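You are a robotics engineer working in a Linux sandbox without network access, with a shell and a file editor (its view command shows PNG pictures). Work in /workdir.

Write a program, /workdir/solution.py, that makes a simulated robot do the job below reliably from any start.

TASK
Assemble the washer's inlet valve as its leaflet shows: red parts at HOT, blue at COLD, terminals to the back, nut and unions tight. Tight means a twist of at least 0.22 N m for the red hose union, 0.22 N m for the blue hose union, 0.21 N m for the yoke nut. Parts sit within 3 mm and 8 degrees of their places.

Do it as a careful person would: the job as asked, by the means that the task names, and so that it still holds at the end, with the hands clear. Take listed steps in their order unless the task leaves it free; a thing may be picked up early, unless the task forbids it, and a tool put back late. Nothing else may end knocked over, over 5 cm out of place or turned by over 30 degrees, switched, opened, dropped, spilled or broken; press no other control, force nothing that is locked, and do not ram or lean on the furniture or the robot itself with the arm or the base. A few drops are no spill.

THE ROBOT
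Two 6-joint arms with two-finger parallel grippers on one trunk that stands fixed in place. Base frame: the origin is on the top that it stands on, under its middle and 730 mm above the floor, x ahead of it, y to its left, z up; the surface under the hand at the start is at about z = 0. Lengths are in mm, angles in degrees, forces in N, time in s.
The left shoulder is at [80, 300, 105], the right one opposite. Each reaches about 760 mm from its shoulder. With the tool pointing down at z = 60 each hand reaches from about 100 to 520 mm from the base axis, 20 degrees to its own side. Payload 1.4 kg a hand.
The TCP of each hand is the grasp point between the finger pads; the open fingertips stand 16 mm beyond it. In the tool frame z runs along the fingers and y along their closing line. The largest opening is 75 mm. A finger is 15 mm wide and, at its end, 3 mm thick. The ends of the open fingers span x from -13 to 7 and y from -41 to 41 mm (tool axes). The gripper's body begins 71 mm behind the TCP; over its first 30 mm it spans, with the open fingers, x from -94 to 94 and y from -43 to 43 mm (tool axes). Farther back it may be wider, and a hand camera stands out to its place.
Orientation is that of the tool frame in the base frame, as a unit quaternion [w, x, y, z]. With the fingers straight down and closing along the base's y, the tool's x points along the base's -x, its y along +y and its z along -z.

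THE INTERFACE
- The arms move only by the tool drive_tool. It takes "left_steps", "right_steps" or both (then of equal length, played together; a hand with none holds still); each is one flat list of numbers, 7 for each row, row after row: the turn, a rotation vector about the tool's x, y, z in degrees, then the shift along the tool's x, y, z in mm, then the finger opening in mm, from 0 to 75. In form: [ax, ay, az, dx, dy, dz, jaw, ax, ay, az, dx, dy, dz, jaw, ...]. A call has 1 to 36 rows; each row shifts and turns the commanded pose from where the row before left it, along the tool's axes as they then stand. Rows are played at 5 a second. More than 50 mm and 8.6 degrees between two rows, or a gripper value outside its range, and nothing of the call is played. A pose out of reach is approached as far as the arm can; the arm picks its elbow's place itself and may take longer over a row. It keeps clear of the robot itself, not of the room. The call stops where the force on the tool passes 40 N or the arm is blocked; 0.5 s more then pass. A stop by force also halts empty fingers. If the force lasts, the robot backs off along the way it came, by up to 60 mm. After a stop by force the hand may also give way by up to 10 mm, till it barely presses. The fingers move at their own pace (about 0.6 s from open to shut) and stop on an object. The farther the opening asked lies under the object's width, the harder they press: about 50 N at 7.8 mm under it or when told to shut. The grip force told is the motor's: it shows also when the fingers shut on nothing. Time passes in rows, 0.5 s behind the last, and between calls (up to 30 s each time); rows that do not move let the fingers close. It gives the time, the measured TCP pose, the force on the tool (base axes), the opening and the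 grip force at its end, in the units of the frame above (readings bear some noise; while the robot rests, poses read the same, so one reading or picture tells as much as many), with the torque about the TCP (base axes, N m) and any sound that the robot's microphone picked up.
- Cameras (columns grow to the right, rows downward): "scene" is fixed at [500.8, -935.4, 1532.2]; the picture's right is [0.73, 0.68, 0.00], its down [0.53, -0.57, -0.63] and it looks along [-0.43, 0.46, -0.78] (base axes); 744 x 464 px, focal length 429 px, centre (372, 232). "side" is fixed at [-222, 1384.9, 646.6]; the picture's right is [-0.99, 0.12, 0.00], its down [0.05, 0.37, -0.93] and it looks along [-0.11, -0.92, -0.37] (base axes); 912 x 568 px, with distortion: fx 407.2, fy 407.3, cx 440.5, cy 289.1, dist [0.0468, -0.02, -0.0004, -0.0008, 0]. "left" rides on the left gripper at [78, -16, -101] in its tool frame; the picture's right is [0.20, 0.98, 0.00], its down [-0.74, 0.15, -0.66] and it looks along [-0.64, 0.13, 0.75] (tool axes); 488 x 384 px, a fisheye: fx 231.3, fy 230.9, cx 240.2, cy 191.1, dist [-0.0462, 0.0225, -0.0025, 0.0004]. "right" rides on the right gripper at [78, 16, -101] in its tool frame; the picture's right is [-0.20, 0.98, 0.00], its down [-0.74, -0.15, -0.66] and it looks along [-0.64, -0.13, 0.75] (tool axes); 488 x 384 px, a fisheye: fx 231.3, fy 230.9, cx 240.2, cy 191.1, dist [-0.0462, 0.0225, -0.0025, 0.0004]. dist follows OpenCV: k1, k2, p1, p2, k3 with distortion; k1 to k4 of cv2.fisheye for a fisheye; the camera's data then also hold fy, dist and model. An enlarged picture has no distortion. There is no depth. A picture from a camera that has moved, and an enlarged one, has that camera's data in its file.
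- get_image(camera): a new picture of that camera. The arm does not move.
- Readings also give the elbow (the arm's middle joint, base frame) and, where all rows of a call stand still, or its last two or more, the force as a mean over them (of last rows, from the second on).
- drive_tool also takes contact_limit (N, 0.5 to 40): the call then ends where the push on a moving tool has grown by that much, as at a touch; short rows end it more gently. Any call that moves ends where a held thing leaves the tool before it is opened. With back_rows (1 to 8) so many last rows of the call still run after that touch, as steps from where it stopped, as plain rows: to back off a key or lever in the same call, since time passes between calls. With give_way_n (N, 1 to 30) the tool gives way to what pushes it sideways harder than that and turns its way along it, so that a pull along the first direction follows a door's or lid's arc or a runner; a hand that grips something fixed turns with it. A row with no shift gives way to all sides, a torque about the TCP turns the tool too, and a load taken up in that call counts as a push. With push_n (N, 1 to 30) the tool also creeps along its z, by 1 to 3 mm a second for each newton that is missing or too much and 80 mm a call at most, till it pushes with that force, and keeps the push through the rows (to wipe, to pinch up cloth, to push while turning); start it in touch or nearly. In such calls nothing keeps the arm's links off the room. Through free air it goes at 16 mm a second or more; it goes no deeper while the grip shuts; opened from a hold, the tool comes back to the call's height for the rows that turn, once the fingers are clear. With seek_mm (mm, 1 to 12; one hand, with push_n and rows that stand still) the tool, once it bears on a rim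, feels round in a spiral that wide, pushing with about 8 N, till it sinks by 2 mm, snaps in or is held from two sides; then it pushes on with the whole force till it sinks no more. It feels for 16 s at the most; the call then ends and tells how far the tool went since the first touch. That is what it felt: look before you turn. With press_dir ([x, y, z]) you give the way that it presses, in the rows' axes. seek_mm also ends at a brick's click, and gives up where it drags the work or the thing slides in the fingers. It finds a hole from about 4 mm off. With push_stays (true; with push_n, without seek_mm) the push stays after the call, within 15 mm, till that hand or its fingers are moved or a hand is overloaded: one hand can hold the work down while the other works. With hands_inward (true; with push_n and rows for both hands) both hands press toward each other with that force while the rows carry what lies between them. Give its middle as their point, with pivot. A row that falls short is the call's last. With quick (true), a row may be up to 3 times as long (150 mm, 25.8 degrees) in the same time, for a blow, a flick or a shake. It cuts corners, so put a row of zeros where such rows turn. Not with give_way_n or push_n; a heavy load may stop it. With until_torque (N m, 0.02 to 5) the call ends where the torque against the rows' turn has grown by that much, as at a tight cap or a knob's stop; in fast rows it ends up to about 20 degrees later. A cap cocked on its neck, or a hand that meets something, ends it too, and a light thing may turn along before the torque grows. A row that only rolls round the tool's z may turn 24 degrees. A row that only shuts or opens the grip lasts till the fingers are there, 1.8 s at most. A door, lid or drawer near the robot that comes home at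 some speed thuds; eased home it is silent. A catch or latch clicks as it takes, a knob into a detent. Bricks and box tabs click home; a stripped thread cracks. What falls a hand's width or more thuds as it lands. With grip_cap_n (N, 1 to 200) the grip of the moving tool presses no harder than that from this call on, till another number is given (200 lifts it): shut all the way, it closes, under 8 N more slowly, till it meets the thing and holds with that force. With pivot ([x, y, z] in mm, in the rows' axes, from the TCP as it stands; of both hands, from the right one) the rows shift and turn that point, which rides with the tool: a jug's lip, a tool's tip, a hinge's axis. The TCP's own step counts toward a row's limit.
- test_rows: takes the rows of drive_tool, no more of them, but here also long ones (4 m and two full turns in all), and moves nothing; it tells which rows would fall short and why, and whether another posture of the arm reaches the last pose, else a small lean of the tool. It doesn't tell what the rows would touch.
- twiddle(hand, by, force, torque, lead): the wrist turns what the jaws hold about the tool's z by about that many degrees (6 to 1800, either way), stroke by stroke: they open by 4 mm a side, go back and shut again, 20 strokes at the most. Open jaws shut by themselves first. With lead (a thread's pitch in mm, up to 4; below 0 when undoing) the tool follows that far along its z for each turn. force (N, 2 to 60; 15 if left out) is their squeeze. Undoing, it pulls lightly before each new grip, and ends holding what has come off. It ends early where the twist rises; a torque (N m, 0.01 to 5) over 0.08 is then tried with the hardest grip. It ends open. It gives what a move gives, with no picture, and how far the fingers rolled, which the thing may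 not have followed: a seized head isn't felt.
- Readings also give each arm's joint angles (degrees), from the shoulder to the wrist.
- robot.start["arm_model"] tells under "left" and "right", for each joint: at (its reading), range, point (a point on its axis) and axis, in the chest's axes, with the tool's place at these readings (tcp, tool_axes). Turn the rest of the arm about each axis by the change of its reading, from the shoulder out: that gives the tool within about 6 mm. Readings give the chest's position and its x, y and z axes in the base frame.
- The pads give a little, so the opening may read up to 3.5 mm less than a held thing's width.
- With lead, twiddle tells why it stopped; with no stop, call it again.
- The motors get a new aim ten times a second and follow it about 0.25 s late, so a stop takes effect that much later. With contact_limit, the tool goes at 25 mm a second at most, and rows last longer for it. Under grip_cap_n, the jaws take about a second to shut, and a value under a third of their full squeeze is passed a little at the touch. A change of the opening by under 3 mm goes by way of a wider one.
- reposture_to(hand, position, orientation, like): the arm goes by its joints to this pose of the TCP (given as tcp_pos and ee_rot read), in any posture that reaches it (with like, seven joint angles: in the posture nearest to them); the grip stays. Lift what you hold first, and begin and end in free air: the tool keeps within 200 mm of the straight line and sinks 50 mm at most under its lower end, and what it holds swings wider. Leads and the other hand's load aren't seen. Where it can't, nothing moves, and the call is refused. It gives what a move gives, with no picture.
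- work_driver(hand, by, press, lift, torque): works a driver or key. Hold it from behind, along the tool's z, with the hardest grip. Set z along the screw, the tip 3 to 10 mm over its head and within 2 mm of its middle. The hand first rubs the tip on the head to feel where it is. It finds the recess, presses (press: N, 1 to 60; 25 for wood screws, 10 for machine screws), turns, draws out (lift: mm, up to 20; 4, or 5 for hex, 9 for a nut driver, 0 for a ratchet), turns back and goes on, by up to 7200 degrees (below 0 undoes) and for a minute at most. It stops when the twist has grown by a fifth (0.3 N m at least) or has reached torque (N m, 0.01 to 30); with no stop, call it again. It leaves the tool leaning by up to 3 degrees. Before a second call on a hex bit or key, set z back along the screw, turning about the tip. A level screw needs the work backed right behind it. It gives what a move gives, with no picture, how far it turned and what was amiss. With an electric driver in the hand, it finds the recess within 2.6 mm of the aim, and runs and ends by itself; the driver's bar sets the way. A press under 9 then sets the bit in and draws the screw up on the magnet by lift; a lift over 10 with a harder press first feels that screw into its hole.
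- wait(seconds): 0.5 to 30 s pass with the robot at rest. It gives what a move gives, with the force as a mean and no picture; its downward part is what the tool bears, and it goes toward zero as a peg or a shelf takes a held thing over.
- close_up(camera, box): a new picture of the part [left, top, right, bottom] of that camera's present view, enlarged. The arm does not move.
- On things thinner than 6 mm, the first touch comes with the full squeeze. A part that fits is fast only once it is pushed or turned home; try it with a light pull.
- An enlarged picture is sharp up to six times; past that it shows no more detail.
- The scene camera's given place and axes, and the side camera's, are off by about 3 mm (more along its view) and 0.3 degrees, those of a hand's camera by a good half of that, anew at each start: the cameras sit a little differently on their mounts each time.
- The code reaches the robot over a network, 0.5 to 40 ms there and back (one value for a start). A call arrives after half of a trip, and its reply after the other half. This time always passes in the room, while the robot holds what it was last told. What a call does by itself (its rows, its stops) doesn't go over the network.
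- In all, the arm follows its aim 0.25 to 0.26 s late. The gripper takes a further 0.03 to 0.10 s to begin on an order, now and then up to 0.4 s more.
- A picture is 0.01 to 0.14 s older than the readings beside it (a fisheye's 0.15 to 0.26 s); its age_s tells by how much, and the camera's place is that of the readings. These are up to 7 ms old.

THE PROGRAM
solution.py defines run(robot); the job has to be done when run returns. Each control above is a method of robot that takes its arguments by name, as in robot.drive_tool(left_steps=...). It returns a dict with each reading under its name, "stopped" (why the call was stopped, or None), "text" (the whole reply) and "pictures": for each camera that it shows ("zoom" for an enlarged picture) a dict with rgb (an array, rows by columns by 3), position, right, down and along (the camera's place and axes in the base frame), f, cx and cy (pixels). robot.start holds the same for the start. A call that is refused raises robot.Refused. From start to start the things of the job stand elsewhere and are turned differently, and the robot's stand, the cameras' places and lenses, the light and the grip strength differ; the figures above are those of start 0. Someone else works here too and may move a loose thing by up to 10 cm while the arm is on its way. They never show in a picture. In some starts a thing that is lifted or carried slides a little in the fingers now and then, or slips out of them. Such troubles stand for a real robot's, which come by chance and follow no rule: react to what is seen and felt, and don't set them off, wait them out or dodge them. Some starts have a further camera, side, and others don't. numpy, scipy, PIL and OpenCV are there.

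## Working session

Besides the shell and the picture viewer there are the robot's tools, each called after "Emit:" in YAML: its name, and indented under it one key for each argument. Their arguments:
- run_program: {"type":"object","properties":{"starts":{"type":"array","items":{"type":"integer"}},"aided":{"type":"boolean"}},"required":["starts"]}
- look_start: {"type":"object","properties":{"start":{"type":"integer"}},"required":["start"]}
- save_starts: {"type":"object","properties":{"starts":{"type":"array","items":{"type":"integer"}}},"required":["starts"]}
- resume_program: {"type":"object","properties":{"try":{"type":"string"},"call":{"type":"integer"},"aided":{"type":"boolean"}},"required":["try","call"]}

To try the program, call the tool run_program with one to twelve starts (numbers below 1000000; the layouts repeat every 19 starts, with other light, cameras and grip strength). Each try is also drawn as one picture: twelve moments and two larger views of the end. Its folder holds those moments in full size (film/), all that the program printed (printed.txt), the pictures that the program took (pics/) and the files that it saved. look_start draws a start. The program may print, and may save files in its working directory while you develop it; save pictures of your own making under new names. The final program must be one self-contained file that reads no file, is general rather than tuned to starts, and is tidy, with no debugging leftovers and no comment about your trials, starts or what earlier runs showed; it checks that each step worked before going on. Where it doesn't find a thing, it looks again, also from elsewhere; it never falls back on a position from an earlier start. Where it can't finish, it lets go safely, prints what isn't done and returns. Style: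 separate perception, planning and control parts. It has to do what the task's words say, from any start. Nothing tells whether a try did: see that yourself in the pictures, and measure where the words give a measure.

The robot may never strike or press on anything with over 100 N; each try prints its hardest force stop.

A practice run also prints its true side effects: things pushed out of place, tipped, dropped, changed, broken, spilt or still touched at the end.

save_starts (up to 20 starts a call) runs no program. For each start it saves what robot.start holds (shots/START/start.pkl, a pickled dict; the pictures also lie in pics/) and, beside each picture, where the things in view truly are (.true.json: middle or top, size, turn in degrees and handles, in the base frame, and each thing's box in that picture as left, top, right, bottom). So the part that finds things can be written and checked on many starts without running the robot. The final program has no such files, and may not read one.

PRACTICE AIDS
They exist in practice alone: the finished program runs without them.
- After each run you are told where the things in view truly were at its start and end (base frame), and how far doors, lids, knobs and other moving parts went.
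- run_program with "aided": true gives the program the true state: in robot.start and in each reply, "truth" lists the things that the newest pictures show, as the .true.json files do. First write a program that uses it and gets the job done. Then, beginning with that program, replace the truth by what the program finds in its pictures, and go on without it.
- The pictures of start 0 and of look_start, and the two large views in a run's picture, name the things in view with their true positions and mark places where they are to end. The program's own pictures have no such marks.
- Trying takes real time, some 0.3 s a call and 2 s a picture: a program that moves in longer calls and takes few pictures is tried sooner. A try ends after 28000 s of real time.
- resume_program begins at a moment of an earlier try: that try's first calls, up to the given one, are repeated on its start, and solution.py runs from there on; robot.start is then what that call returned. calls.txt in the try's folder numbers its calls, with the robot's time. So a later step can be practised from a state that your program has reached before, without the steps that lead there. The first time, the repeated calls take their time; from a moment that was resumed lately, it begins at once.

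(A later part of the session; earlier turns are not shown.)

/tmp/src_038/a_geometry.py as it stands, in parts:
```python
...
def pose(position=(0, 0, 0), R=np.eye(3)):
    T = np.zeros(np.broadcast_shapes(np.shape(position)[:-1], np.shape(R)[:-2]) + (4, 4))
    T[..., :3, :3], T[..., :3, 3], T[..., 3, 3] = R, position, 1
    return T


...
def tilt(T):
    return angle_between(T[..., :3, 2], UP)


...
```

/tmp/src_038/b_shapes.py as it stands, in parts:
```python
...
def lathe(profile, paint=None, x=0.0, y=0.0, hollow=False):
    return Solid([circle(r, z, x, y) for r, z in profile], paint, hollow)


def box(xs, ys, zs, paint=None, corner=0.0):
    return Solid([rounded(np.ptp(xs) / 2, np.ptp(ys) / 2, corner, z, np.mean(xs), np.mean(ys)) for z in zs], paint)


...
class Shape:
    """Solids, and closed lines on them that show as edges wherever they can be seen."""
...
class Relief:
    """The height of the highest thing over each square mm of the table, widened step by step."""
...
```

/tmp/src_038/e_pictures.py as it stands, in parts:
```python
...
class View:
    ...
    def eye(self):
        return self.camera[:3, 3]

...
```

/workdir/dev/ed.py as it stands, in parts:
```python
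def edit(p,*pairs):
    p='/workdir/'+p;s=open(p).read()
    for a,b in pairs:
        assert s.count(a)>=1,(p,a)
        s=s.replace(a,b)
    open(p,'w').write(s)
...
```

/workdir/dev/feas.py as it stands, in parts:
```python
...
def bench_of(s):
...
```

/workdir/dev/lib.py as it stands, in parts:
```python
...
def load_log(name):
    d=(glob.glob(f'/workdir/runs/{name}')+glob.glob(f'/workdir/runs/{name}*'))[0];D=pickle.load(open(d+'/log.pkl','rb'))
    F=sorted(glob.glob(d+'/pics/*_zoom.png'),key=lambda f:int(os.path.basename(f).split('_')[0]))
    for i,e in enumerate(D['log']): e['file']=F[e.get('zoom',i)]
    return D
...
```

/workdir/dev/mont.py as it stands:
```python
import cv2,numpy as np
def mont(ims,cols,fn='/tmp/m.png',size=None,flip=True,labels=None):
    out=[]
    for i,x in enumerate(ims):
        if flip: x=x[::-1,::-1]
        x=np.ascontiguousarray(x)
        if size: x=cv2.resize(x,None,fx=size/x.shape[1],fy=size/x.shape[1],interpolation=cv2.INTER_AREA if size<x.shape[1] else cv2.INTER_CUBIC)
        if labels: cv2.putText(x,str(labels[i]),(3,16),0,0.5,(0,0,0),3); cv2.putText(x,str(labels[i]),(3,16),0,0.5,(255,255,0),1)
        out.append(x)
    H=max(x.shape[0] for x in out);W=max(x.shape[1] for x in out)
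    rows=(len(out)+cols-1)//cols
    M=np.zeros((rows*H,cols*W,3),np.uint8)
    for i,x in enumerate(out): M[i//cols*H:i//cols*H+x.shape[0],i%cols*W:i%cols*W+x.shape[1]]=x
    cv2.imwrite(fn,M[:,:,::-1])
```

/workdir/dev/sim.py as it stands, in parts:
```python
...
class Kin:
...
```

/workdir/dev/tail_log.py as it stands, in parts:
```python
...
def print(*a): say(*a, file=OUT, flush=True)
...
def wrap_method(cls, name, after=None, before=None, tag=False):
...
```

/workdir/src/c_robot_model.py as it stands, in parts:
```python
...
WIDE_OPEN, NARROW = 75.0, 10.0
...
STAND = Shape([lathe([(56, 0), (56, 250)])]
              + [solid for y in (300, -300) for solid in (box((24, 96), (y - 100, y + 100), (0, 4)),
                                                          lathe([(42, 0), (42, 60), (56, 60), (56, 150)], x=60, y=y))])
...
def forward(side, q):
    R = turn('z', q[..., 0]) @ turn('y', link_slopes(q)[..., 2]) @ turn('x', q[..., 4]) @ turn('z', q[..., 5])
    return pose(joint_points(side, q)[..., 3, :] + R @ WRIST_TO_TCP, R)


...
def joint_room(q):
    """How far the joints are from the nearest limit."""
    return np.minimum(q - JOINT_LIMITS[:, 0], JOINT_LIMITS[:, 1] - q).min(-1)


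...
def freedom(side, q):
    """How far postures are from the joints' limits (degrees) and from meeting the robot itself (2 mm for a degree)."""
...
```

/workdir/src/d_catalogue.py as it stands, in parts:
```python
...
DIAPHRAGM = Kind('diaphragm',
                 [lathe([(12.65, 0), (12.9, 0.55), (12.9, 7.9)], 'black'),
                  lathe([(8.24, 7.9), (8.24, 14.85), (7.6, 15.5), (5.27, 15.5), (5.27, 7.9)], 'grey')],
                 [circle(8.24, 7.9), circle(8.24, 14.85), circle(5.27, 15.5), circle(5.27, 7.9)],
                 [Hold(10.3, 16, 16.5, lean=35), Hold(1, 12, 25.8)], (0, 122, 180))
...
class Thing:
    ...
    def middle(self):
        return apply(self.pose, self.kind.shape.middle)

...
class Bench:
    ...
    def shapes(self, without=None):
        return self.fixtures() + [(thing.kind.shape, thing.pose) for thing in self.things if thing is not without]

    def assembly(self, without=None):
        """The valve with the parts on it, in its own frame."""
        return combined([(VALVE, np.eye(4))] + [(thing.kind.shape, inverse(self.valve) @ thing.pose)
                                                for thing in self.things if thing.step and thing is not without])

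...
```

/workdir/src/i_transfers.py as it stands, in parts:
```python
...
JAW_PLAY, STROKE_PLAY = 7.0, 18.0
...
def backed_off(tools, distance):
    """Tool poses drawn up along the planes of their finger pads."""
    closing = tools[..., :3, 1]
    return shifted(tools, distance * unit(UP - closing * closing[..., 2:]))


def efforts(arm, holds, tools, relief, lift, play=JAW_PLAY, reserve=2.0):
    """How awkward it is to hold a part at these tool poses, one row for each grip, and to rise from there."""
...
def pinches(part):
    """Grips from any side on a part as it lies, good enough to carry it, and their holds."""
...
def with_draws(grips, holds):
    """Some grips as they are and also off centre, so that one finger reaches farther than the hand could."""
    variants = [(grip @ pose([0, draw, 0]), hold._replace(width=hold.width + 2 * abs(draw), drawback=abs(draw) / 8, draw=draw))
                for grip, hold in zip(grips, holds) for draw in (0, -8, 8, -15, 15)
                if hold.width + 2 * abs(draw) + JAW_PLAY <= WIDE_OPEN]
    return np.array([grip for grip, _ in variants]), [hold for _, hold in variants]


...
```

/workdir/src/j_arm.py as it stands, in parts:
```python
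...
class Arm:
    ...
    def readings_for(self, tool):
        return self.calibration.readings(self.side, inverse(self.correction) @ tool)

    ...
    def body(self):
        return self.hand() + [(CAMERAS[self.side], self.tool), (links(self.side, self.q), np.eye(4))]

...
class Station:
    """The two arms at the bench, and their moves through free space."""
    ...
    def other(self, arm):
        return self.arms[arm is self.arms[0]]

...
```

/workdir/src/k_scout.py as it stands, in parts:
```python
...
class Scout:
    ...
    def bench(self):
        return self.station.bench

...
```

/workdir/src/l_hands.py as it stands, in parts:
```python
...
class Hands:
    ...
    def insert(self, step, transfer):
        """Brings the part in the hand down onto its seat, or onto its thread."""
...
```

```bash
cd /workdir; cat src/c_robot_model.py; cat dev/feas.py
```

```text
# =============================================================================
# Models: the robot
# =============================================================================

SIDES = {'left': 1, 'right': -1}
SHOULDER_OUT, SHOULDER_Z, ELBOW_ZERO = 20.0, 105.0, 13.75
LINKS = np.array([264.0, 252.25, 74.0])
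WRIST_TO_TCP = np.array([44.0, 0.0, 166.3])
JOINT_LIMITS = np.array([[-148, 148], [-88, 118], [28, 175], [-88, 88], [-88, 88], [-118, 118]])
WIDE_OPEN, NARROW = 75.0, 10.0

# Cross-sections of a finger in the tool frame: z, its span in x, its span beyond half the opening.
FINGER = [(-48.0, (-70.8, 7.2), (3.0, 22.6)), (-38.4, (-53.3, 7.2), (2.5, 18.6)),
          (-11.4, (-28.5, 7.0), (0.66, 7.5)), (15.6, (-5.2, 6.8), (-0.06, 2.83))]
FINGERTIP, FINGERTIP_HALF_WIDTH = np.array([0.8, 0.0, 15.6]), 6.0
PALM = Shape([box((-76, -14), (-58, 58), (-72, -48)), box((-94, -2), (-46, 46), (-200, -68))])
CAMERAS = {side: Shape([box((56, 100), (-22 - 16 * side, 22 - 16 * side), (-125, -79)), box((0, 70), (-20, 20), (-150, -105))])
           for side in SIDES.values()}
STAND = Shape([lathe([(56, 0), (56, 250)])]
              + [solid for y in (300, -300) for solid in (box((24, 96), (y - 100, y + 100), (0, 4)),
                                                          lathe([(42, 0), (42, 60), (56, 60), (56, 150)], x=60, y=y))])


def arm_base(side):
    return np.array([60.0, 300.0 * side, 0.0])


def link_slopes(q):
    return np.cumsum(q[..., 1:4], -1) - [0, ELBOW_ZERO, 0]


def joint_points(side, q):
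    """The shoulder, the elbow, the end of the forearm and the middle of the wrist."""
    slopes = link_slopes(q)
    links = np.stack([LINKS * sin(slopes), 0 * slopes, LINKS * cos(slopes)], -1)
    points = np.cumsum(np.insert(links, 0, [SHOULDER_OUT, 0, SHOULDER_Z], -2), -2)
    return apply(pose(arm_base(side), turn('z', q[..., 0])), points)


def forward(side, q):
    R = turn('z', q[..., 0]) @ turn('y', link_slopes(q)[..., 2]) @ turn('x', q[..., 4]) @ turn('z', q[..., 5])
    return pose(joint_points(side, q)[..., 3, :] + R @ WRIST_TO_TCP, R)


def joints(side, T):
    """The joint angles for a tool pose; out of reach, the elbow comes out past its limit."""
    wrist = T[..., :3, 3] - rotate(T, WRIST_TO_TCP) - arm_base(side)
    swivel = heading(wrist)
    R = turn('z', -swivel) @ T[..., :3, :3]
    slope = arctan(R[..., 0, 2], R[..., 2, 2]) % 360
    out = norm(wrist[..., :2]) - SHOULDER_OUT - LINKS[2] * sin(slope)
    up = wrist[..., 2] - SHOULDER_Z - LINKS[2] * cos(slope)
    upper, fore = LINKS[:2]
    bend = np.degrees(np.arccos(np.clip((out ** 2 + up ** 2 - upper ** 2 - fore ** 2) / (2 * upper * fore), -1, 1)))
    shoulder = arctan(out, up) - arctan(fore * sin(bend), upper + fore * cos(bend))
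    return np.stack([swivel, shoulder, bend + ELBOW_ZERO, slope - shoulder - bend - ELBOW_ZERO,
                     arctan(-R[..., 1, 2], norm(R[..., 1, :2])), arctan(R[..., 1, 0], R[..., 1, 1])], -1)


def joint_room(q):
    """How far the joints are from the nearest limit."""
    return np.minimum(q - JOINT_LIMITS[:, 0], JOINT_LIMITS[:, 1] - q).min(-1)


@lru_cache(maxsize=None)
def hand_outline(side):
    """Points on the hand, and how far each has to stay from the axis of the upper arm."""
    clouds = [np.vstack([shape.vertices, shape.cloud(30)]) for shape in (fingers(45), PALM, CAMERAS[side])]
    return np.vstack(clouds), np.repeat([72, 72, 48], [len(cloud) for cloud in clouds])


def freedom(side, q):
    """How far postures are from the joints' limits (degrees) and from meeting the robot itself (2 mm for a degree)."""
    outline, least = hand_outline(side)
    points, joint = apply(forward(side, q), outline), joint_points(side, q)[..., None, :]
    shoulder, along = joint[..., 0, :, :], unit(joint[..., 1, :, :] - joint[..., 0, :, :])
    nearest = shoulder + along * np.clip(np.sum((points - shoulder) * along, -1, keepdims=True), 0, LINKS[0])
    from_base = norm(np.maximum(np.abs(points - arm_base(side)) - [36, 100, 40], 0))
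    from_arms = np.minimum(norm(points - nearest), norm(points - arm_base(-side) - [SHOULDER_OUT, 0, SHOULDER_Z]))
    gaps = np.min([from_arms - least, from_base - 22, norm(points[..., :2]) - 72, points[..., 0] - 30], (0, -1))
    return np.minimum(joint_room(q), 4 + gaps / 2)


def within_limits(q):
    return np.clip(q, JOINT_LIMITS[:, 0] + 2, JOINT_LIMITS[:, 1] - 2)


def drawn_in(q):
    """Postures within the limits; where the elbow would be too straight, the tool keeps its slope."""
    bent = within_limits(q)[..., 2:3] - q[..., 2:3]
    return within_limits(q + np.maximum(bent, 0) * [0, -0.5, 1, -0.5, 0, 0])


def weight_torques(q):
    """Roughly what the arm's own weight puts on each joint, in N m."""
    slopes = link_slopes(q)
    levers = LINKS * sin(slopes) / 1000
    wrist = 10 * (levers[..., 2] + 0.056 * sin(slopes[..., 2]) * cos(q[..., 4]))
    elbow = wrist + 18 * levers[..., 1]
    sideways = 0.56 * cos(slopes[..., 2]) * sin(q[..., 4])
    return np.stack([0 * wrist, elbow + 28 * levers[..., 0], elbow, wrist, sideways, 0 * wrist], -1)


def links(side, q):
    points = joint_points(side, q)
    return Shape([rod(a, b, 40) for a, b in zip(points, points[1:])])


def fingers(opening, margin=0.0):
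    return Shape([Solid([rounded(np.ptp(xs) / 2 + margin, np.ptp(ys) / 2 + margin, 0, z + margin,
                                 np.mean(xs), side * (opening / 2 + np.mean(ys))) for z, xs, ys in FINGER])
                  for side in (1, -1)])


# offline planning check: every part of some layouts, lying ones in many headings
from lib import *
from sim import Kin
from data import tpose
KN={k.name:k for k in KINDS}
def bench_of(s):
    tr=truth(s);y=[t for t in tr if t['name']=='coil yoke'][0]['centre']
    b=Bench(pose([y[0]+140,y[1]-75.5,48.]));b.place_leaflet(b.board@BEHIND_BOARD@pose([0,{11:40,12:21,6:18,4:14}.get(s,3),0]),7)
    for t in tr:
        if t['name'] in KN:
            k=KN[t['name']]
            if t['tilt']>5:
                T=grounded(k,pose(R=turn('x',t['tilt'])));T=shifted(T,(np.array(t['centre'])-apply(T,k.shape.middle))*[1,1,0])
            else: T=tpose(t) if k is not YOKE else pose([*t['centre'][:2],20.],turn('z',t['yaw']+90))
            b.things.append(Thing(k,T,.8))
    return b
def chain(st,b,part,step):
    out=[];T0=part.pose
    for _ in range(4):
        P=TransferPlanner(st.arms,b,part,step,0,None);tr=P.best()
        if tr is None: out.append('NONE');break
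        end=tr.goal
        out.append(f"{tr.arm.name[0]}{180-tilt(part.pose@tr.grip):.0f}>{180-tilt(end@tr.grip):.0f}"+('F' if tr.final else f't{tilt(end):.0f}'))
        if tr.final: break
        part.pose=end if tilt(end)>part.kind.tipping+15 else pose([*end[:2,3],12],upright(end)[:3,:3])
    part.pose=T0;return ' '.join(out)
if __name__=='__main__':
  for s in map(int,sys.argv[2:]):
    st=Station(Kin(s));b=st.bench=bench_of(s);t0=time.time()
    for step in STEPS:
        c=b.candidates(step.kind)
        if not c:
            part=Thing(step.kind,b.seat(step),1);b.things.append(part)
        else:
            part=min(c,key=lambda p:-p.middle[1]*step.seat[1,3])
            if tilt(part.pose)>5:
                T0=part.pose;m=part.middle;r=[]
                for a in range(0,360,int(sys.argv[1])):
                    T=pose(m)@spin(a)@pose(-m)@T0;part.pose=T
                    if tilt(T)>80 or apply(T,part.kind.cloud)[:,2].min()>-1 and (apply(T,part.kind.cloud)[:,2]>=b.ground.height(apply(T,part.kind.cloud))-3).all(): r.append(chain(st,b,part,step))
                print(s,step.name,m.round(),round(tilt(T0)),r,flush=True)
            else:
                r=chain(st,b,part,step)
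                if ' ' in r or 'NONE' in r: print(s,step.name,part.middle.round(),r,flush=True)
        part.pose,part.step=b.seat(step),step
```

```bash
cd /workdir; cat src/j_arm.py
```

```text
# =============================================================================
# Control: one arm with its gripper and camera
# =============================================================================

class Trouble(Exception):
    """Something did not come off."""


class Arm:
    """Its tool poses are true ones: read poses set right by the calibration and by a local correction."""

    def __init__(self, robot, name, calibration):
        self.robot, self.name, self.side, self.calibration = robot, name, SIDES[name], calibration
        self.reading, self.jaw, self.correction = robot.start, WIDE_OPEN, np.eye(4)
        self.load, self.load_pose, self.load_width = None, None, 0.0
        self.first_picture = robot.start['pictures'][name]
        self.lens = Lens.of(self.first_picture)
        self.mount = camera_mount(self.first_picture, self.read_pose, self.opening)

    def read(self, what):
        return np.asarray(self.reading[f'{self.name}_{what}'], float)

    @property
    def read_pose(self):
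        return pose(self.read('tcp_pos'), Rotation.from_quat(np.roll(self.read('ee_rot'), -1)).as_matrix())

    @property
    def q(self):
        return joints(self.side, self.read_pose)

    @property
    def tool(self):
        return self.tool_at(self.q)

    @property
    def opening(self):
        return float(self.read('gripper_width'))

    def twist_about(self, axis):
        """The torque on the tool about an upright axis, in N m."""
        lever = (self.tool - axis)[:3, 3] / 1000
        return (self.read('ft_torque') + np.cross(lever, self.read('contact_force')))[2]

    def tool_at(self, q):
        return self.correction @ self.calibration.tool(self.side, q)

    def readings_for(self, tool):
        return self.calibration.readings(self.side, inverse(self.correction) @ tool)

    def load_cloud(self):
        """Points on the part in the hand, in the tool frame."""
        return np.zeros((0, 3)) if self.load is None else apply(self.load_pose, self.load.kind.cloud)

    def hand(self):
        return [(fingers(self.opening, margin=0.5), self.tool), (PALM, self.tool)]

    def body(self):
        return self.hand() + [(CAMERAS[self.side], self.tool), (links(self.side, self.q), np.eye(4))]

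    def sees(self, tools, points, opening):
        """For each tool pose, which points are well inside the picture and clear of the fingers."""
        view = View.whole(self.first_picture, self.mount, [(fingers(opening, margin=2), np.eye(4)), (PALM, np.eye(4))])
        view.valid = cv2.erode(view.valid, np.ones((25, 25)), borderValue=0)
        return view.shows(apply(inverse(tools), points).reshape(-1, 3)).reshape(len(tools), -1)

    def close_up(self, point, width):
        """An enlarged view that spans about this many mm around a point. A box too near the rim isn't enlarged."""
        camera = self.tool @ self.mount
        local = apply(inverse(camera), point)
        half = np.clip(self.lens.f[0] * np.arctan(width / 2 / norm(local)), 41, 150)
        aside = self.lens.project(local) - self.lens.centre
        middle = self.lens.centre + unit(aside) * min(norm(aside), 265 - 1.2 * half)
        middle = np.clip(middle, half, np.array(self.first_picture['rgb'].shape[1::-1]) - half)
        for _ in range(6):
            reply = self.robot.close_up(camera=self.name, box=[int(v) for v in (*(middle - half), *(middle + half))])
            if reply['pictures']['zoom']['f'] > 0.65 * self.lens.f[0]:
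                break
            middle, half = middle + 0.1 * (self.lens.centre - middle), 0.95 * half
        return View.enlarged(reply['pictures']['zoom'], camera, self.hand(), self.lens.rays(middle), 1.22 * half / self.lens.f[0])

    def play(self, path, **options):
        """Plays one row for each set of joint readings in the path. Only a move that feels its way may be stopped."""
        poses = forward(self.side, np.vstack([self.q, path]))
        steps = inverse(poses[:-1]) @ poses[1:]
        rows = np.c_[rotation_vector(steps[:, :3, :3]), steps[:, :3, 3], np.full(len(steps), self.jaw)].round(4)
        for first in range(0, len(rows), 36):
            steps = {f'{self.name}_steps': rows[first:first + 36].ravel().tolist()}
            self.reading = self.robot.drive_tool(**steps, **options)
            if self.load:
                self.load.pose = self.tool @ self.load_pose
                if self.opening < self.load_width - 6:
                    self.load = None
                    raise Trouble('it slipped out of the fingers')
            if self.reading['stopped']:
                if options.keys() & {'contact_limit', 'until_torque', 'push_n'}:
                    return
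                raise Trouble(self.reading['stopped'])

    def rows_along(self, way, stride, sweep=8.0):
        """Joint readings along way(shares), no more than stride mm and sweep degrees apart."""
        poses = forward(self.side, way(np.linspace(0, 1, 33)))
        steps = difference(poses[1:], poses[:-1])
        count = int(32 * max(norm(steps[:, :3]).max() / stride, norm(steps[:, 3:]).max() / sweep)) + 1
        return way(np.linspace(0, 1, count + 1)[1:])

    def travel(self, stops):
        path, here = [], self.q
        for stop in stops:
            if norm(stop - here) > 0.1:
                path += [*self.rows_along(lambda shares: here + np.outer(shares, stop - here), 30), stop]
                here = stop
        self.play(path or [here])

    def follow(self, tools_at, stride, sweep=8.0, rest=1, **options):
        """Moves the tool along the poses tools_at(shares), and rests for some rows."""
        path = self.rows_along(lambda shares: self.readings_for(tools_at(shares)), stride, sweep)
        if joint_room(path).min() < min(joint_room(self.q), 0) - 0.5:
            raise Trouble('a move is out of reach')
        self.play([*path] + [path[-1]] * rest, **options)

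    def line(self, goal, stride=20, **options):
        """Moves the tool straight to a pose."""
        start = self.tool
        step = difference(goal, start)
        self.follow(lambda shares: nudged(start, np.outer(shares, step)), stride, **options)

    def swivel(self, axis, degrees, lift=0.0, **options):
        """Turns the tool about an upright axis; the lift comes early on."""
        start = inverse(axis) @ self.tool
        self.follow(lambda shares: raised(axis @ spin(degrees * shares) @ start, lift * np.minimum(5 * shares, 1)), 20, **options)

    def settle(self, goal, within, tries=4, **options):
        """Repeats a short move until the readings show the tool close to a pose, or pressing on something."""
        free = self.read('contact_force')
        for _ in range(tries):
            off, push = difference(goal, self.tool), norm(self.read('contact_force') - free)
            if norm(off[:3] * [1, 1, 0.6]) < within and norm(off[3:]) < 1.2 or push > options.get('contact_limit', np.inf):
                return
            self.line(goal, **options)

    def pushing(self, force):
        """The options that make a move press straight down."""
        lower = inverse(self.read_pose) @ forward(self.side, self.readings_for(raised(self.tool, -10)))
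        return {'push_n': force, 'press_dir': unit(lower[:3, 3]).tolist()}

    def press(self, force, **options):
        self.play([self.q] * 5, **self.pushing(force), **options)

    def wriggle(self, step, twist, force):
        """Makes a small step for nudged() while pressing down, and twists the load to and fro so that it slides."""
        shares, axis = np.linspace(0, 1, 17)[1:], pose(self.load.pose[:3, 3])
        twists = axis @ spin(twist * sin(720 * shares)) @ inverse(axis)
        path = self.readings_for(twists @ nudged(self.tool, np.outer(np.minimum(1.3 * shares, 1), step)))
        self.play([*path, path[-1]], **self.pushing(force))

    def rise(self, height):
        """Draws the tool up between its finger pads' planes, as far as the arm reaches."""
        start = self.tool
        path = self.rows_along(lambda shares: within_limits(self.readings_for(backed_off(start, height * shares[:, None]))), 15)
        path = np.vstack([self.q, path])
        top = np.argmax(self.tool_at(path)[:, 2, 3])
        self.play([*path[1:top + 1], path[top]])

    def squeeze(self, force):
        self.jaw = 0.0
        self.play([self.q] * 2, grip_cap_n=force)

    def take(self, part, load_pose):
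        self.load, self.load_pose, self.load_width = part, load_pose, self.opening

    def let_go(self, opening):
        self.jaw, self.load = min(opening, WIDE_OPEN), None
        self.play([self.q], grip_cap_n=200)


class Station:
    """The two arms at the bench, and their moves through free space."""

    PARKED = np.array([25.0, -20, 105, 70, 0, 0])

    def __init__(self, robot):
        self.calibration, self.bench, self.watcher = Calibration(), None, None
        self.arms = [Arm(robot, name, self.calibration) for name in SIDES]

    def other(self, arm):
        return self.arms[arm is self.arms[0]]

    def relief(self, arm):
        """All that an arm and its load have to keep clear of."""
        shapes = self.bench.shapes(without=arm.load) if self.bench else [(STAND, np.eye(4))]
        return Relief(shapes + self.other(arm).body())

    def reach(self, arm, tool, opening=None):
        """Takes a hand to a pose, and to another opening if one is given. Tells whether there was a clear way."""
        goal, opening = arm.readings_for(tool), arm.jaw if opening is None else opening
        above = plan_route(arm, goal, opening, self.relief(arm)) if freedom(arm.side, goal) > -1 else None
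        if above is None:
            return False
        if self.watcher is arm:
            self.watcher = None
        stops = [*above, goal]
        if opening != arm.jaw:
            arm.travel([stops.pop(0)])
            arm.jaw = opening
        arm.travel(stops)
        return True

    def go(self, arm, tool, opening=None):
        if not self.reach(arm, tool, opening):
            raise Trouble('there is no clear way')

    def park(self, arm):
        q = self.PARKED * [arm.side, 1, 1, 1, 1, 1]
        if norm(arm.q - q) > 8 and not self.reach(arm, arm.tool_at(q)):
            arm.rise(30)
            self.go(arm, arm.tool_at(q))

    def post(self, arm):
        """Takes an arm to where it watches the other's work at the valve."""
        if self.watcher is not arm:
            arm.correction = np.eye(4)
            tool = watch_post(arm, self.bench.valve, Relief(self.bench.fixtures()))
            if tool is None:
                raise Trouble('there is no place to watch the valve from')
            if norm(difference(tool, arm.tool)) > 10:
                self.go(arm, tool, NARROW)
```

```bash
cd /workdir/dev; export OMP_NUM_THREADS=1 OPENBLAS_NUM_THREADS=1; cat > w40.py <<'E'
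from feas import *
st=Station(Kin(18));b=st.bench=bench_of(18);arm=st.arms[1]
p=[t for t in b.things if t.kind is DIAPHRAGM and t.middle[1]<0][0]
b.things=[p]
draws=eval(sys.argv[1])
def with_draws(grips, holds):
    variants = [(grip @ pose([0, draw, 0]), hold._replace(width=hold.width + 2 * abs(draw), drawback=abs(draw) / 8, draw=draw))
                for grip, hold in zip(grips, holds) for draw in draws
                if hold.width + 2 * abs(draw) + JAW_PLAY <= WIDE_OPEN]
    return np.array([grip for grip, _ in variants]), [hold for _, hold in variants]
for y in (-300,-333,-360,-390):
    r=[]
    for x in (112,119,126,133,140,150):
        p.pose=pose([x,y,0.]);relief=Relief(b.shapes(without=p))
        g,h=with_draws(*pinches(p));tools=p.pose@g
        ok=(180-tilt(tools)<48)&(np.abs(tools[:,2,1])<.5)&(joint_room(arm.readings_for(tools))>2)
        F=np.full(len(g),-99.);F[ok]=np.min([freedom(-1,arm.readings_for(backed_off(tools[ok],u))) for u in (0,30)],0)
        e=efforts(arm,h,tools[:,None],relief,30,reserve=-30)[:,0];F2=np.where(np.isfinite(e),F,-99);i=F2.argmax()
        r.append(f'{x}: {F.max():.1f}/{F2[i]:.1f} d{h[i].draw} l{180-tilt(tools[i]):.0f}')
    print(y,r,flush=True)
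E
python3 w40.py "(0,-8,8,-15,15)" > /tmp/a & python3 w40.py "(0,-8,8,-15,15,-21,21)" > /tmp/b; wait; cat /tmp/a /tmp/b; sed -n '/^class Relief/,$p' ../src/b_shapes.py; grep -l test_rows *.py
```

```text
-300 ['112: -5.4/-99.0 d0 l45', '119: -2.3/-99.0 d0 l45', '126: 0.4/-99.0 d0 l45', '133: 2.9/-2.3 d15 l35', '140: 5.5/1.7 d15 l35', '150: 9.5/5.3 d15 l35']
-333 ['112: -5.1/-99.0 d0 l45', '119: -2.1/-99.0 d0 l45', '126: 1.3/-2.9 d15 l35', '133: 4.3/2.0 d15 l35', '140: 6.8/4.9 d15 l30', '150: 10.7/8.4 d15 l30']
-360 ['112: -4.4/-7.0 d8 l35', '119: -1.0/-1.9 d15 l35', '126: 1.6/1.6 d15 l35', '133: 5.1/5.1 d15 l35', '140: 7.4/7.4 d15 l25', '150: 10.1/10.1 d15 l25']
-390 ['112: -0.8/-2.0 d-8 l35', '119: 1.4/0.8 d-15 l35', '126: 4.0/4.0 d-15 l10', '133: 7.5/7.5 d-15 l15', '140: 9.7/9.7 d-15 l20', '150: 14.6/14.6 d-15 l25']
-300 ['112: -3.7/-99.0 d0 l45', '119: -1.4/-99.0 d0 l45', '126: 1.2/-99.0 d0 l45', '133: 4.1/-1.3 d21 l35', '140: 7.0/4.1 d21 l30', '150: 10.8/7.2 d21 l35']
-333 ['112: -3.0/-99.0 d0 l45', '119: 0.5/-99.0 d0 l45', '126: 3.8/0.6 d21 l35', '133: 6.4/3.2 d21 l30', '140: 9.0/5.8 d21 l35', '150: 11.6/9.9 d21 l35']
-360 ['112: -2.2/-2.5 d21 l35', '119: 1.0/1.0 d21 l35', '126: 4.5/4.5 d21 l35', '133: 6.9/6.9 d21 l25', '140: 8.6/8.6 d21 l25', '150: 11.9/11.9 d21 l25']
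-390 ['112: -0.8/-2.0 d-8 l35', '119: 1.4/1.0 d21 l35', '126: 4.8/4.5 d21 l35', '133: 8.3/8.0 d21 l35', '140: 11.4/11.3 d21 l30', '150: 15.7/15.7 d21 l20']
class Relief:
    """The height of the highest thing over each square mm of the table, widened step by step."""

    ORIGIN, SIZE = np.array([-150, -750]), np.array([1000, 1500])
    MARGINS = (0, 1, 2, 3, 5, 8, 12, 18)

    def __init__(self, things):
        heights = np.zeros(self.SIZE, np.uint8)
        slices = [apply(T, np.vstack(pair)) for shape, T in things for solid in shape.solids
                  for pair in zip(solid.rings, solid.rings[1:])]
        for points in sorted(slices, key=lambda points: points[:, 2].max()):
            outline = cv2.convexHull(np.int32(np.round((points[:, :2] - self.ORIGIN)[:, ::-1] * 16)))
            cv2.fillConvexPoly(heights, outline, int(np.clip(np.round(points[:, 2].max()), 0, 255)), shift=4)
        self.levels = {}
        for margin in range(self.MARGINS[-1] + 1):
            if margin in self.MARGINS:
                self.levels[margin] = heights
            heights = cv2.dilate(heights, cv2.getStructuringElement((cv2.MORPH_RECT, cv2.MORPH_CROSS)[margin % 2], (3, 3)))

    def cells(self, points):
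        cells = np.clip(np.round(points[..., :2] - self.ORIGIN), 0, self.SIZE - 1).astype(int)
        return cells[..., 0], cells[..., 1]

    def height(self, points):
        return self.levels[0][self.cells(points)]

    def heights_near(self, point, radius):
        (left, right), (front, back) = self.cells(point + np.array([[-radius], [radius]]))
        return set(self.levels[0][left:right + 1, front:back + 1].ravel().tolist())

    def clearance(self, poses, cloud, headroom=np.inf):
        """The widest margin that a cloud keeps at each pose, or -1; downwards, headroom is enough."""
        if len(poses) > 100:
            return np.concatenate([self.clearance(poses[i:i + 100], cloud, headroom) for i in range(0, len(poses), 100)])
        points = apply(poses, cloud)
        (x, y), z = self.cells(points), points[..., 2]
        result, owner = np.full(len(poses), -1.0), np.indices(z.shape)[0]
        for margin in self.MARGINS[::-1]:
            tight = z < self.levels[margin][x, y] + float(min(margin, headroom))
            x, y, z, owner = x[tight], y[tight], z[tight], owner[tight]
            result[(result < 0) & (np.bincount(owner, minlength=len(poses)) == 0)] = margin
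        return result


w17.py
w33.py
x8.py
```

```bash
cd /workdir/dev; export OMP_NUM_THREADS=1 OPENBLAS_NUM_THREADS=1; sed -e 's/^b.things=\[p\]/b.things=[p]\nimport lib\nlib.STAND=Shape([lathe([(56, 0), (56, 250)])]+[s for y in (300,-300) for s in (box((24, 96), (y - 100, y + 100), (0, 4)),lathe([(42, 0), (42, 150)], x=60, y=y))])/' w40.py > w41.py; python3 w41.py "(0,-8,8,-15,15)" > /tmp/a & python3 w41.py "(0,-8,8,-15,15,-21,21)" > /tmp/b; wait; cat /tmp/a /tmp/b; grep -n "STAND" ../src/*.py; cat x8.py | head -40; python3 - <<'E'
from lib import *
L=load_log('047_start18')['log']
for i in (80,81,83,206,348):
    e=L[i];print(i,e['q'].round(),'calibrated',e['tool'][:3,3].round(1),'raw',forward(-1,e['q'])[:3,3].round(1))
E
```

```text
-300 ['112: -5.4/-99.0 d0 l45', '119: -2.3/-8.3 d15 l35', '126: 0.4/-3.2 d15 l35', '133: 2.9/-0.2 d15 l30', '140: 5.5/1.7 d15 l35', '150: 9.5/5.3 d15 l35']
-333 ['112: -5.1/-6.6 d15 l35', '119: -2.1/-2.7 d15 l35', '126: 1.3/0.3 d15 l30', '133: 4.3/2.5 d15 l30', '140: 6.8/4.9 d15 l30', '150: 10.7/8.4 d15 l30']
-360 ['112: -4.4/-4.7 d-15 l35', '119: -1.0/-1.6 d-15 l35', '126: 1.6/1.6 d15 l35', '133: 5.1/5.1 d15 l35', '140: 7.4/7.4 d15 l25', '150: 10.1/10.1 d15 l25']
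-390 ['112: -0.8/-1.7 d-15 l10', '119: 1.4/0.9 d-15 l15', '126: 4.0/4.0 d-15 l10', '133: 7.5/7.5 d-15 l15', '140: 9.7/9.7 d-15 l20', '150: 14.6/14.6 d-15 l25']
-300 ['112: -3.7/-99.0 d0 l45', '119: -1.4/-5.2 d21 l35', '126: 1.2/-1.9 d21 l30', '133: 4.1/1.2 d21 l30', '140: 7.0/4.1 d21 l30', '150: 10.8/7.2 d21 l35']
-333 ['112: -3.0/-4.0 d21 l35', '119: 0.5/-1.3 d21 l30', '126: 3.8/0.9 d21 l30', '133: 6.4/3.2 d21 l30', '140: 9.0/5.8 d21 l35', '150: 11.6/9.9 d21 l35']
-360 ['112: -2.2/-2.5 d21 l35', '119: 1.0/1.0 d21 l35', '126: 4.5/4.5 d21 l35', '133: 6.9/6.9 d21 l25', '140: 8.6/8.6 d21 l25', '150: 11.9/11.9 d21 l25']
-390 ['112: -0.8/-1.7 d-15 l10', '119: 1.4/1.0 d21 l35', '126: 4.8/4.5 d21 l35', '133: 8.3/8.0 d21 l35', '140: 11.4/11.3 d21 l30', '150: 15.7/15.7 d21 l20']
../src/c_robot_model.py:19:STAND = Shape([lathe([(56, 0), (56, 250)])]
../src/d_catalogue.py:189:        return [(STAND, np.eye(4)), (VALVE, self.valve), (BOARD, self.board), (RESTS, self.board), self.leaflet]
../src/f_finding.py:109:    pixels = pixels[view.behind([bench.leaflet, (STAND, np.eye(4))]).shows(view.on_level(pixels, 0))]
../src/j_arm.py:190:        shapes = self.bench.shapes(without=arm.load) if self.bench else [(STAND, np.eye(4))]
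../src/k_scout.py:107:        return self.station.other(arm).body() + [(STAND, np.eye(4)), (self.bench.assembly(), self.bench.valve)]
def run(robot):
    import pickle
    st = Station(robot); arm = st.arms[0]; out = open('out.txt', 'w'); R = []
    def test(q2, T, w):
        path = np.concatenate([forward(1, np.linspace(arm.q, q2, 6)), T[None]]); steps = inverse(path[:-1]) @ path[1:]
        return robot.test_rows(left_steps=np.c_[rotation_vector(steps[:, :3, :3]), steps[:, :3, 3], np.full(len(steps), w)].round(3).ravel().tolist())['text']
    rng = np.random.default_rng(int(abs(robot.start['left_tcp_pos'][0] * 10)))
    while len(R) < 170:
        b, z, lean, roll, cant = rng.uniform(-75, 60), rng.uniform(12, 45), rng.uniform(-45, -5), rng.uniform(-110, 110), rng.uniform(-25, 25)
        way = np.array([cos(b), sin(b), 0]); Rm = turn('z', b) @ turn('y', -lean) @ turn('x', cant) @ turn('z', roll) @ DOWN
        at = lambda r: pose(arm_base(1) + r * way + [0, 0, z], Rm)
        rs = np.arange(230, 50, -4.); qs = joints(1, np.array([at(r) for r in rs])); f = freedom(1, qs); jr = joint_room(qs)
        good = np.flatnonzero(f > 8)
        if abs(Rm[2, 1]) > 0.5 or not len(good): continue
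        i = good[-1]; bad = [k for k in range(i, len(rs)) if jr[k] < 0.5]; j = bad[0] - 1 if bad else len(rs) - 1
        if f[j] > -3: continue
        if 'short' in test(qs[i], at(rs[i]), 50): print('far one fails', qs[i].round(), f[i], file=out); R.append((qs[i], None, 'far')); continue
        hi, lo, why = rs[i], rs[j], ''
        for _ in range(5):
            mid = (lo + hi) / 2; t = test(qs[i], at(mid), 50)
            if 'short' in t: lo, why = mid, t[36:90]
            else: hi = mid
        q = joints(1, at(hi)); R.append((q, joints(1, at(lo)), why))
        print(round(b), round(z), round(lean), round(roll), round(cant), at(hi)[:3, 3].round(), q.round(), round(float(freedom(1, q)), 1), why, file=out, flush=True)
    pickle.dump(R, open('edge.pkl', 'wb'))
80 [-22.   7. 115.  82.  -1. -15.] calibrated [ 192.1 -370.7   91.3] raw [ 202.7 -367.7   86.9]
81 [-41. -19. 131.  74.  -5.  29.] calibrated [ 165.9 -353.3   87.1] raw [ 177.3 -353.9   85.9]
83 [-26. -19. 118.  69.  -3.  34.] calibrated [ 242.7 -361.6  132.5] raw [ 255.3 -357.9  134.1]
206 [-26.  -9. 114.  82.  -1. -14.] calibrated [ 188.6 -379.5  130.3] raw [ 200.7 -377.3  128. ]
348 [-34.  -3. 108.  82.  -1.  -5.] calibrated [ 201.  -403.6  130.2] raw [ 213.3 -402.2  128.2]
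```

```bash
cd /workdir; cat > /tmp/e.py <<'E'
import sys; sys.path.insert(0,'/workdir/dev')
from ed import edit
edit('src/c_robot_model.py',
('''STAND = Shape([lathe([(56, 0), (56, 250)])]
              + [solid for y in (300, -300) for solid in (box((24, 96), (y - 100, y + 100), (0, 4)),
                                                          lathe([(42, 0), (42, 60), (56, 60), (56, 150)], x=60, y=y))])
''','''STAND = Shape([lathe([(56, 0), (56, 250)])]
              + [solid for y in (300, -300) for solid in (box((24, 96), (y - 100, y + 100), (0, 4)),
                                                          lathe([(42, 0), (42, 150)], x=60, y=y))])
# The shoulders overhang the stand: they block the view, but the fingers can reach in under them.
STAND_WITH_SHOULDERS = Shape([*STAND.solids, *(lathe([(56, 60), (56, 150)], x=60, y=y) for y in (300, -300))])
'''))
edit('src/f_finding.py',('(STAND, np.eye(4))','(STAND_WITH_SHOULDERS, np.eye(4))'))
edit('src/k_scout.py',('''        return self.station.other(arm).body() + [(STAND, np.eye(4)), (self.bench.assembly(), self.bench.valve)]''',
'''        return self.station.other(arm).body() + [(STAND_WITH_SHOULDERS, np.eye(4)), (self.bench.assembly(), self.bench.valve)]'''))
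edit('src/i_transfers.py',('(0, -8, 8, -15, 15)','(0, -8, 8, -15, 15, -21, 21)'))
E
python3 /tmp/e.py; sed -n '/^class Shape/,/def cloud/p' src/b_shapes.py | head -40; cat > dev/x12.py <<'E'


wrap_method(Job, 'plan', lambda job, tr, _, part, *a: print('     draw', tr.hold.draw, 'width', tr.hold.width, 'freedom', freedom(tr.arm.side, tr.arm.readings_for(part.pose @ tr.grip)).round(1)))
E
cat dev/x6.py dev/x12.py > dev/x13.py; ./mk.sh dev/x13.py "{'steps':[0,1]}"
```

```text
class Shape:
    """Solids, and closed lines on them that show as edges wherever they can be seen."""

    def __init__(self, solids, lines=()):
        self.solids, self.lines = solids, lines
        self.vertices = np.vstack([solid.vertices for solid in solids])
        self.middle = (self.vertices.min(0) + self.vertices.max(0)) / 2
        self.radius = norm(self.vertices - self.middle).max()

    def hides(self, eye, points, slack=0.8):
        return np.any([solid.hides(eye, points, slack) for solid in self.solids], 0)

    def contains(self, points):
        return np.all([self.hides(self.middle + 500 * way, points, 1.5) for way in np.r_[np.eye(3), -np.eye(3)]], 0)

    def edges(self, eye, spacing):
        """Points on the edges seen from the eye, their tangents, and the length each stands for."""
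        segments = np.concatenate([solid.silhouette(eye) for solid in self.solids]
                                  + [np.stack([line, np.roll(line, -1, 0)], 1) for line in self.lines])
        _, first = np.unique(np.round(segments.sum(1) @ [1.0, 0.713, 0.377], 3), return_index=True)
        start, span = segments[first, 0], segments[first, 1] - segments[first, 0]
        length = norm(span)
        count = np.maximum(np.round(length / spacing), 1).astype(int)
        owner = np.repeat(np.arange(len(start)), count)
        share = (np.arange(len(owner)) - np.repeat(np.cumsum(count) - count, count) + 0.5) / count[owner]
        points = start[owner] + share[:, None] * span[owner]
        seen = ~self.hides(eye, points) & (length[owner] > 1e-3)
        return points[seen], unit(span[owner][seen]), (length / count)[owner][seen]

    def cloud(self, spacing):
2432 solution.py
```

Emit:
run_program:
  starts: [18,37,56,75]
  aided: true

```text
start 18: the program ran to its end; ended at 289 s after 192 calls; force stops 0; side effects: none; picture: runs/048_start18/film.png
truly, at the start (base frame, mm): diaphragm middle [235.0, 75.0, 20.0], turned 153.0 degrees; plunger middle [432.0, 262.0, 26.0], turned -62.0 degrees; plunger guide middle [406.0, 326.0, 35.0], turned -60.0 degrees; red coil middle [495.0, -400.0, 29.0], turned -72.0 degrees; strainer middle [519.0, 112.0, 28.0], turned -102.0 degrees; hose washer middle [289.0, 110.0, 22.0], turned -90.0 degrees; diaphragm middle [202.0, -357.0, 14.0], turned 78.0 degrees; plunger middle [490.0, -247.0, 26.0], turned 126.0 degrees; plunger guide middle [422.0, -363.0, 35.0], turned 105.0 degrees; blue coil middle [327.0, 299.0, 29.0], turned 175.0 degrees; strainer middle [312.0, -465.0, 28.0], turned -178.0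 degrees; hose washer middle [289.0, -270.0, 22.0], turned -90.0 degrees; coil yoke middle [279.0, -5.0, 22.0], turned -90.0 degrees; red hose union middle [392.0, -435.0, 35.0], turned 80.0 degrees; blue hose union middle [335.0, 177.0, 35.0], turned 59.0 degrees; yoke nut middle [285.0, -181.0, 21.0], turned 93.0 degrees
truly, at the end (base frame, mm): diaphragm middle [449.0, -39.0, 48.0], turned 164.0 degrees; plunger middle [432.0, 262.0, 26.0], turned -62.0 degrees; plunger guide middle [406.0, 326.0, 35.0], turned -60.0 degrees; red coil middle [495.0, -400.0, 29.0], turned -72.0 degrees; strainer middle [519.0, 112.0, 28.0], turned -102.0 degrees; hose washer middle [289.0, 110.0, 22.0], turned -90.0 degrees; diaphragm middle [449.0, -120.0, 48.0], turned 66.0 degrees; plunger middle [490.0, -247.0, 26.0], turned 126.0 degrees; plunger guide middle [422.0, -363.0, 35.0], turned 105.0 degrees; blue coil middle [327.0, 299.0, 29.0], turned 175.0 degrees; strainer middle [312.0, -465.0, 28.0], turned -178.0 degrees; hose washer middle [289.0, -270.0, 22.0], turned -90.0 degrees; coil yoke middle [279.0, -5.0, 22.0], turned -90.0 degrees; red hose union middle [392.0, -435.0, 35.0], turned 80.0 degrees; blue hose union middle [335.0, 177.0, 35.0], turned 59.0 degrees; yoke nut middle [285.0, -181.0, 21.0], turned 93.0 degrees

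start 37: the program ran to its end; ended at 296 s after 203 calls; force stops 0; side effects: none; picture: runs/048_start37/film.png
truly, at the start (base frame, mm): diaphragm middle [235.0, 75.0, 20.0], turned 153.0 degrees; plunger middle [432.0, 262.0, 26.0], turned -62.0 degrees; plunger guide middle [406.0, 326.0, 35.0], turned -60.0 degrees; red coil middle [495.0, -400.0, 29.0], turned -72.0 degrees; strainer middle [519.0, 112.0, 28.0], turned -102.0 degrees; hose washer middle [289.0, 110.0, 22.0], turned -90.0 degrees; diaphragm middle [202.0, -357.0, 14.0], turned 78.0 degrees; plunger middle [490.0, -247.0, 26.0], turned 126.0 degrees; plunger guide middle [422.0, -363.0, 35.0], turned 105.0 degrees; blue coil middle [327.0, 299.0, 29.0], turned 175.0 degrees; strainer middle [312.0, -465.0, 28.0], turned -178.0 degrees; hose washer middle [289.0, -270.0, 22.0], turned -90.0 degrees; coil yoke middle [279.0, -5.0, 22.0], turned -90.0 degrees; red hose union middle [392.0, -435.0, 35.0], turned 80.0 degrees; blue hose union middle [335.0, 177.0, 35.0], turned 59.0 degrees; yoke nut middle [285.0, -181.0, 21.0], turned 93.0 degrees
truly, at the end (base frame, mm): diaphragm middle [449.0, -40.0, 48.0], turned 166.0 degrees; plunger middle [432.0, 262.0, 26.0], turned -62.0 degrees; plunger guide middle [406.0, 326.0, 35.0], turned -60.0 degrees; red coil middle [495.0, -400.0, 29.0], turned -72.0 degrees; strainer middle [519.0, 112.0, 28.0], turned -102.0 degrees; hose washer middle [289.0, 110.0, 22.0], turned -90.0 degrees; diaphragm middle [449.0, -120.0, 48.0], turned -143.0 degrees; plunger middle [490.0, -247.0, 26.0], turned 126.0 degrees; plunger guide middle [422.0, -363.0, 35.0], turned 105.0 degrees; blue coil middle [327.0, 299.0, 29.0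], turned 175.0 degrees; strainer middle [312.0, -465.0, 28.0], turned -178.0 degrees; hose washer middle [289.0, -270.0, 22.0], turned -90.0 degrees; coil yoke middle [279.0, -5.0, 22.0], turned -90.0 degrees; red hose union middle [392.0, -435.0, 35.0], turned 80.0 degrees; blue hose union middle [335.0, 177.0, 35.0], turned 59.0 degrees; yoke nut middle [285.0, -181.0, 21.0], turned 93.0 degrees

start 56: the program ran to its end; ended at 299 s after 202 calls; force stops 0; side effects: none; picture: runs/048_start56/film.png
truly, at the start (base frame, mm): diaphragm middle [235.0, 75.0, 20.0], turned 153.0 degrees; plunger middle [432.0, 262.0, 26.0], turned -62.0 degrees; plunger guide middle [406.0, 326.0, 35.0], turned -60.0 degrees; red coil middle [495.0, -400.0, 29.0], turned -72.0 degrees; strainer middle [519.0, 112.0, 28.0], turned -102.0 degrees; hose washer middle [289.0, 110.0, 22.0], turned -90.0 degrees; diaphragm middle [202.0, -357.0, 14.0], turned 78.0 degrees; plunger middle [490.0, -247.0, 26.0], turned 126.0 degrees; plunger guide middle [422.0, -363.0, 35.0], turned 105.0 degrees; blue coil middle [327.0, 299.0, 29.0], turned 175.0 degrees; strainer middle [312.0, -465.0, 28.0], turned -178.0 degrees; hose washer middle [289.0, -270.0, 22.0], turned -90.0 degrees; coil yoke middle [279.0, -5.0, 22.0], turned -90.0 degrees; red hose union middle [392.0, -435.0, 35.0], turned 80.0 degrees; blue hose union middle [335.0, 177.0, 35.0], turned 59.0 degrees; yoke nut middle [285.0, -181.0, 21.0], turned 93.0 degrees
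truly, at the end (base frame, mm): diaphragm middle [449.0, -39.0, 48.0], turned 164.0 degrees; plunger middle [432.0, 262.0, 26.0], turned -62.0 degrees; plunger guide middle [406.0, 326.0, 35.0], turned -60.0 degrees; red coil middle [495.0, -400.0, 29.0], turned -72.0 degrees; strainer middle [519.0, 112.0, 28.0], turned -102.0 degrees; hose washer middle [289.0, 110.0, 22.0], turned -90.0 degrees; diaphragm middle [449.0, -119.0, 48.0], turned 63.0 degrees; plunger middle [490.0, -247.0, 26.0], turned 126.0 degrees; plunger guide middle [422.0, -363.0, 35.0], turned 105.0 degrees; blue coil middle [327.0, 299.0, 29.0], turned 175.0 degrees; strainer middle [312.0, -465.0, 28.0], turned -178.0 degrees; hose washer middle [289.0, -270.0, 22.0], turned -90.0 degrees; coil yoke middle [279.0, -5.0, 22.0], turned -90.0 degrees; red hose union middle [392.0, -435.0, 35.0], turned 80.0 degrees; blue hose union middle [335.0, 177.0, 35.0], turned 59.0 degrees; yoke nut middle [285.0, -181.0, 21.0], turned 93.0 degrees

start 75: the program ran to its end; ended at 254 s after 193 calls; force stops 0; side effects: none; picture: runs/048_start75/film.png
truly, at the start (base frame, mm): diaphragm middle [235.0, 75.0, 20.0], turned 153.0 degrees; plunger middle [432.0, 262.0, 26.0], turned -62.0 degrees; plunger guide middle [406.0, 326.0, 35.0], turned -60.0 degrees; red coil middle [495.0, -400.0, 29.0], turned -72.0 degrees; strainer middle [519.0, 112.0, 28.0], turned -102.0 degrees; hose washer middle [289.0, 110.0, 22.0], turned -90.0 degrees; diaphragm middle [202.0, -357.0, 14.0], turned 78.0 degrees; plunger middle [490.0, -247.0, 26.0], turned 126.0 degrees; plunger guide middle [422.0, -363.0, 35.0], turned 105.0 degrees; blue coil middle [327.0, 299.0, 29.0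], turned 175.0 degrees; strainer middle [312.0, -465.0, 28.0], turned -178.0 degrees; hose washer middle [289.0, -270.0, 22.0], turned -90.0 degrees; coil yoke middle [279.0, -5.0, 22.0], turned -90.0 degrees; red hose union middle [392.0, -435.0, 35.0], turned 80.0 degrees; blue hose union middle [335.0, 177.0, 35.0], turned 59.0 degrees; yoke nut middle [285.0, -181.0, 21.0], turned 93.0 degrees
truly, at the end (base frame, mm): diaphragm middle [449.0, -39.0, 48.0], turned 164.0 degrees; plunger middle [432.0, 262.0, 26.0], turned -62.0 degrees; plunger guide middle [406.0, 326.0, 35.0], turned -60.0 degrees; red coil middle [495.0, -400.0, 29.0], turned -72.0 degrees; strainer middle [519.0, 112.0, 28.0], turned -102.0 degrees; hose washer middle [289.0, 110.0, 22.0], turned -90.0 degrees; diaphragm middle [449.0, -119.0, 48.0], turned 55.0 degrees; plunger middle [490.0, -247.0, 26.0], turned 126.0 degrees; plunger guide middle [422.0, -363.0, 35.0], turned 105.0 degrees; blue coil middle [327.0, 299.0, 29.0], turned 175.0 degrees; strainer middle [312.0, -465.0, 28.0], turned -178.0 degrees; hose washer middle [289.0, -270.0, 22.0], turned -90.0 degrees; coil yoke middle [279.0, -5.0, 22.0], turned -90.0 degrees; red hose union middle [392.0, -435.0, 35.0], turned 80.0 degrees; blue hose union middle [335.0, 177.0, 35.0], turned 59.0 degrees; yoke nut middle [285.0, -181.0, 21.0], turned 93.0 degrees
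```

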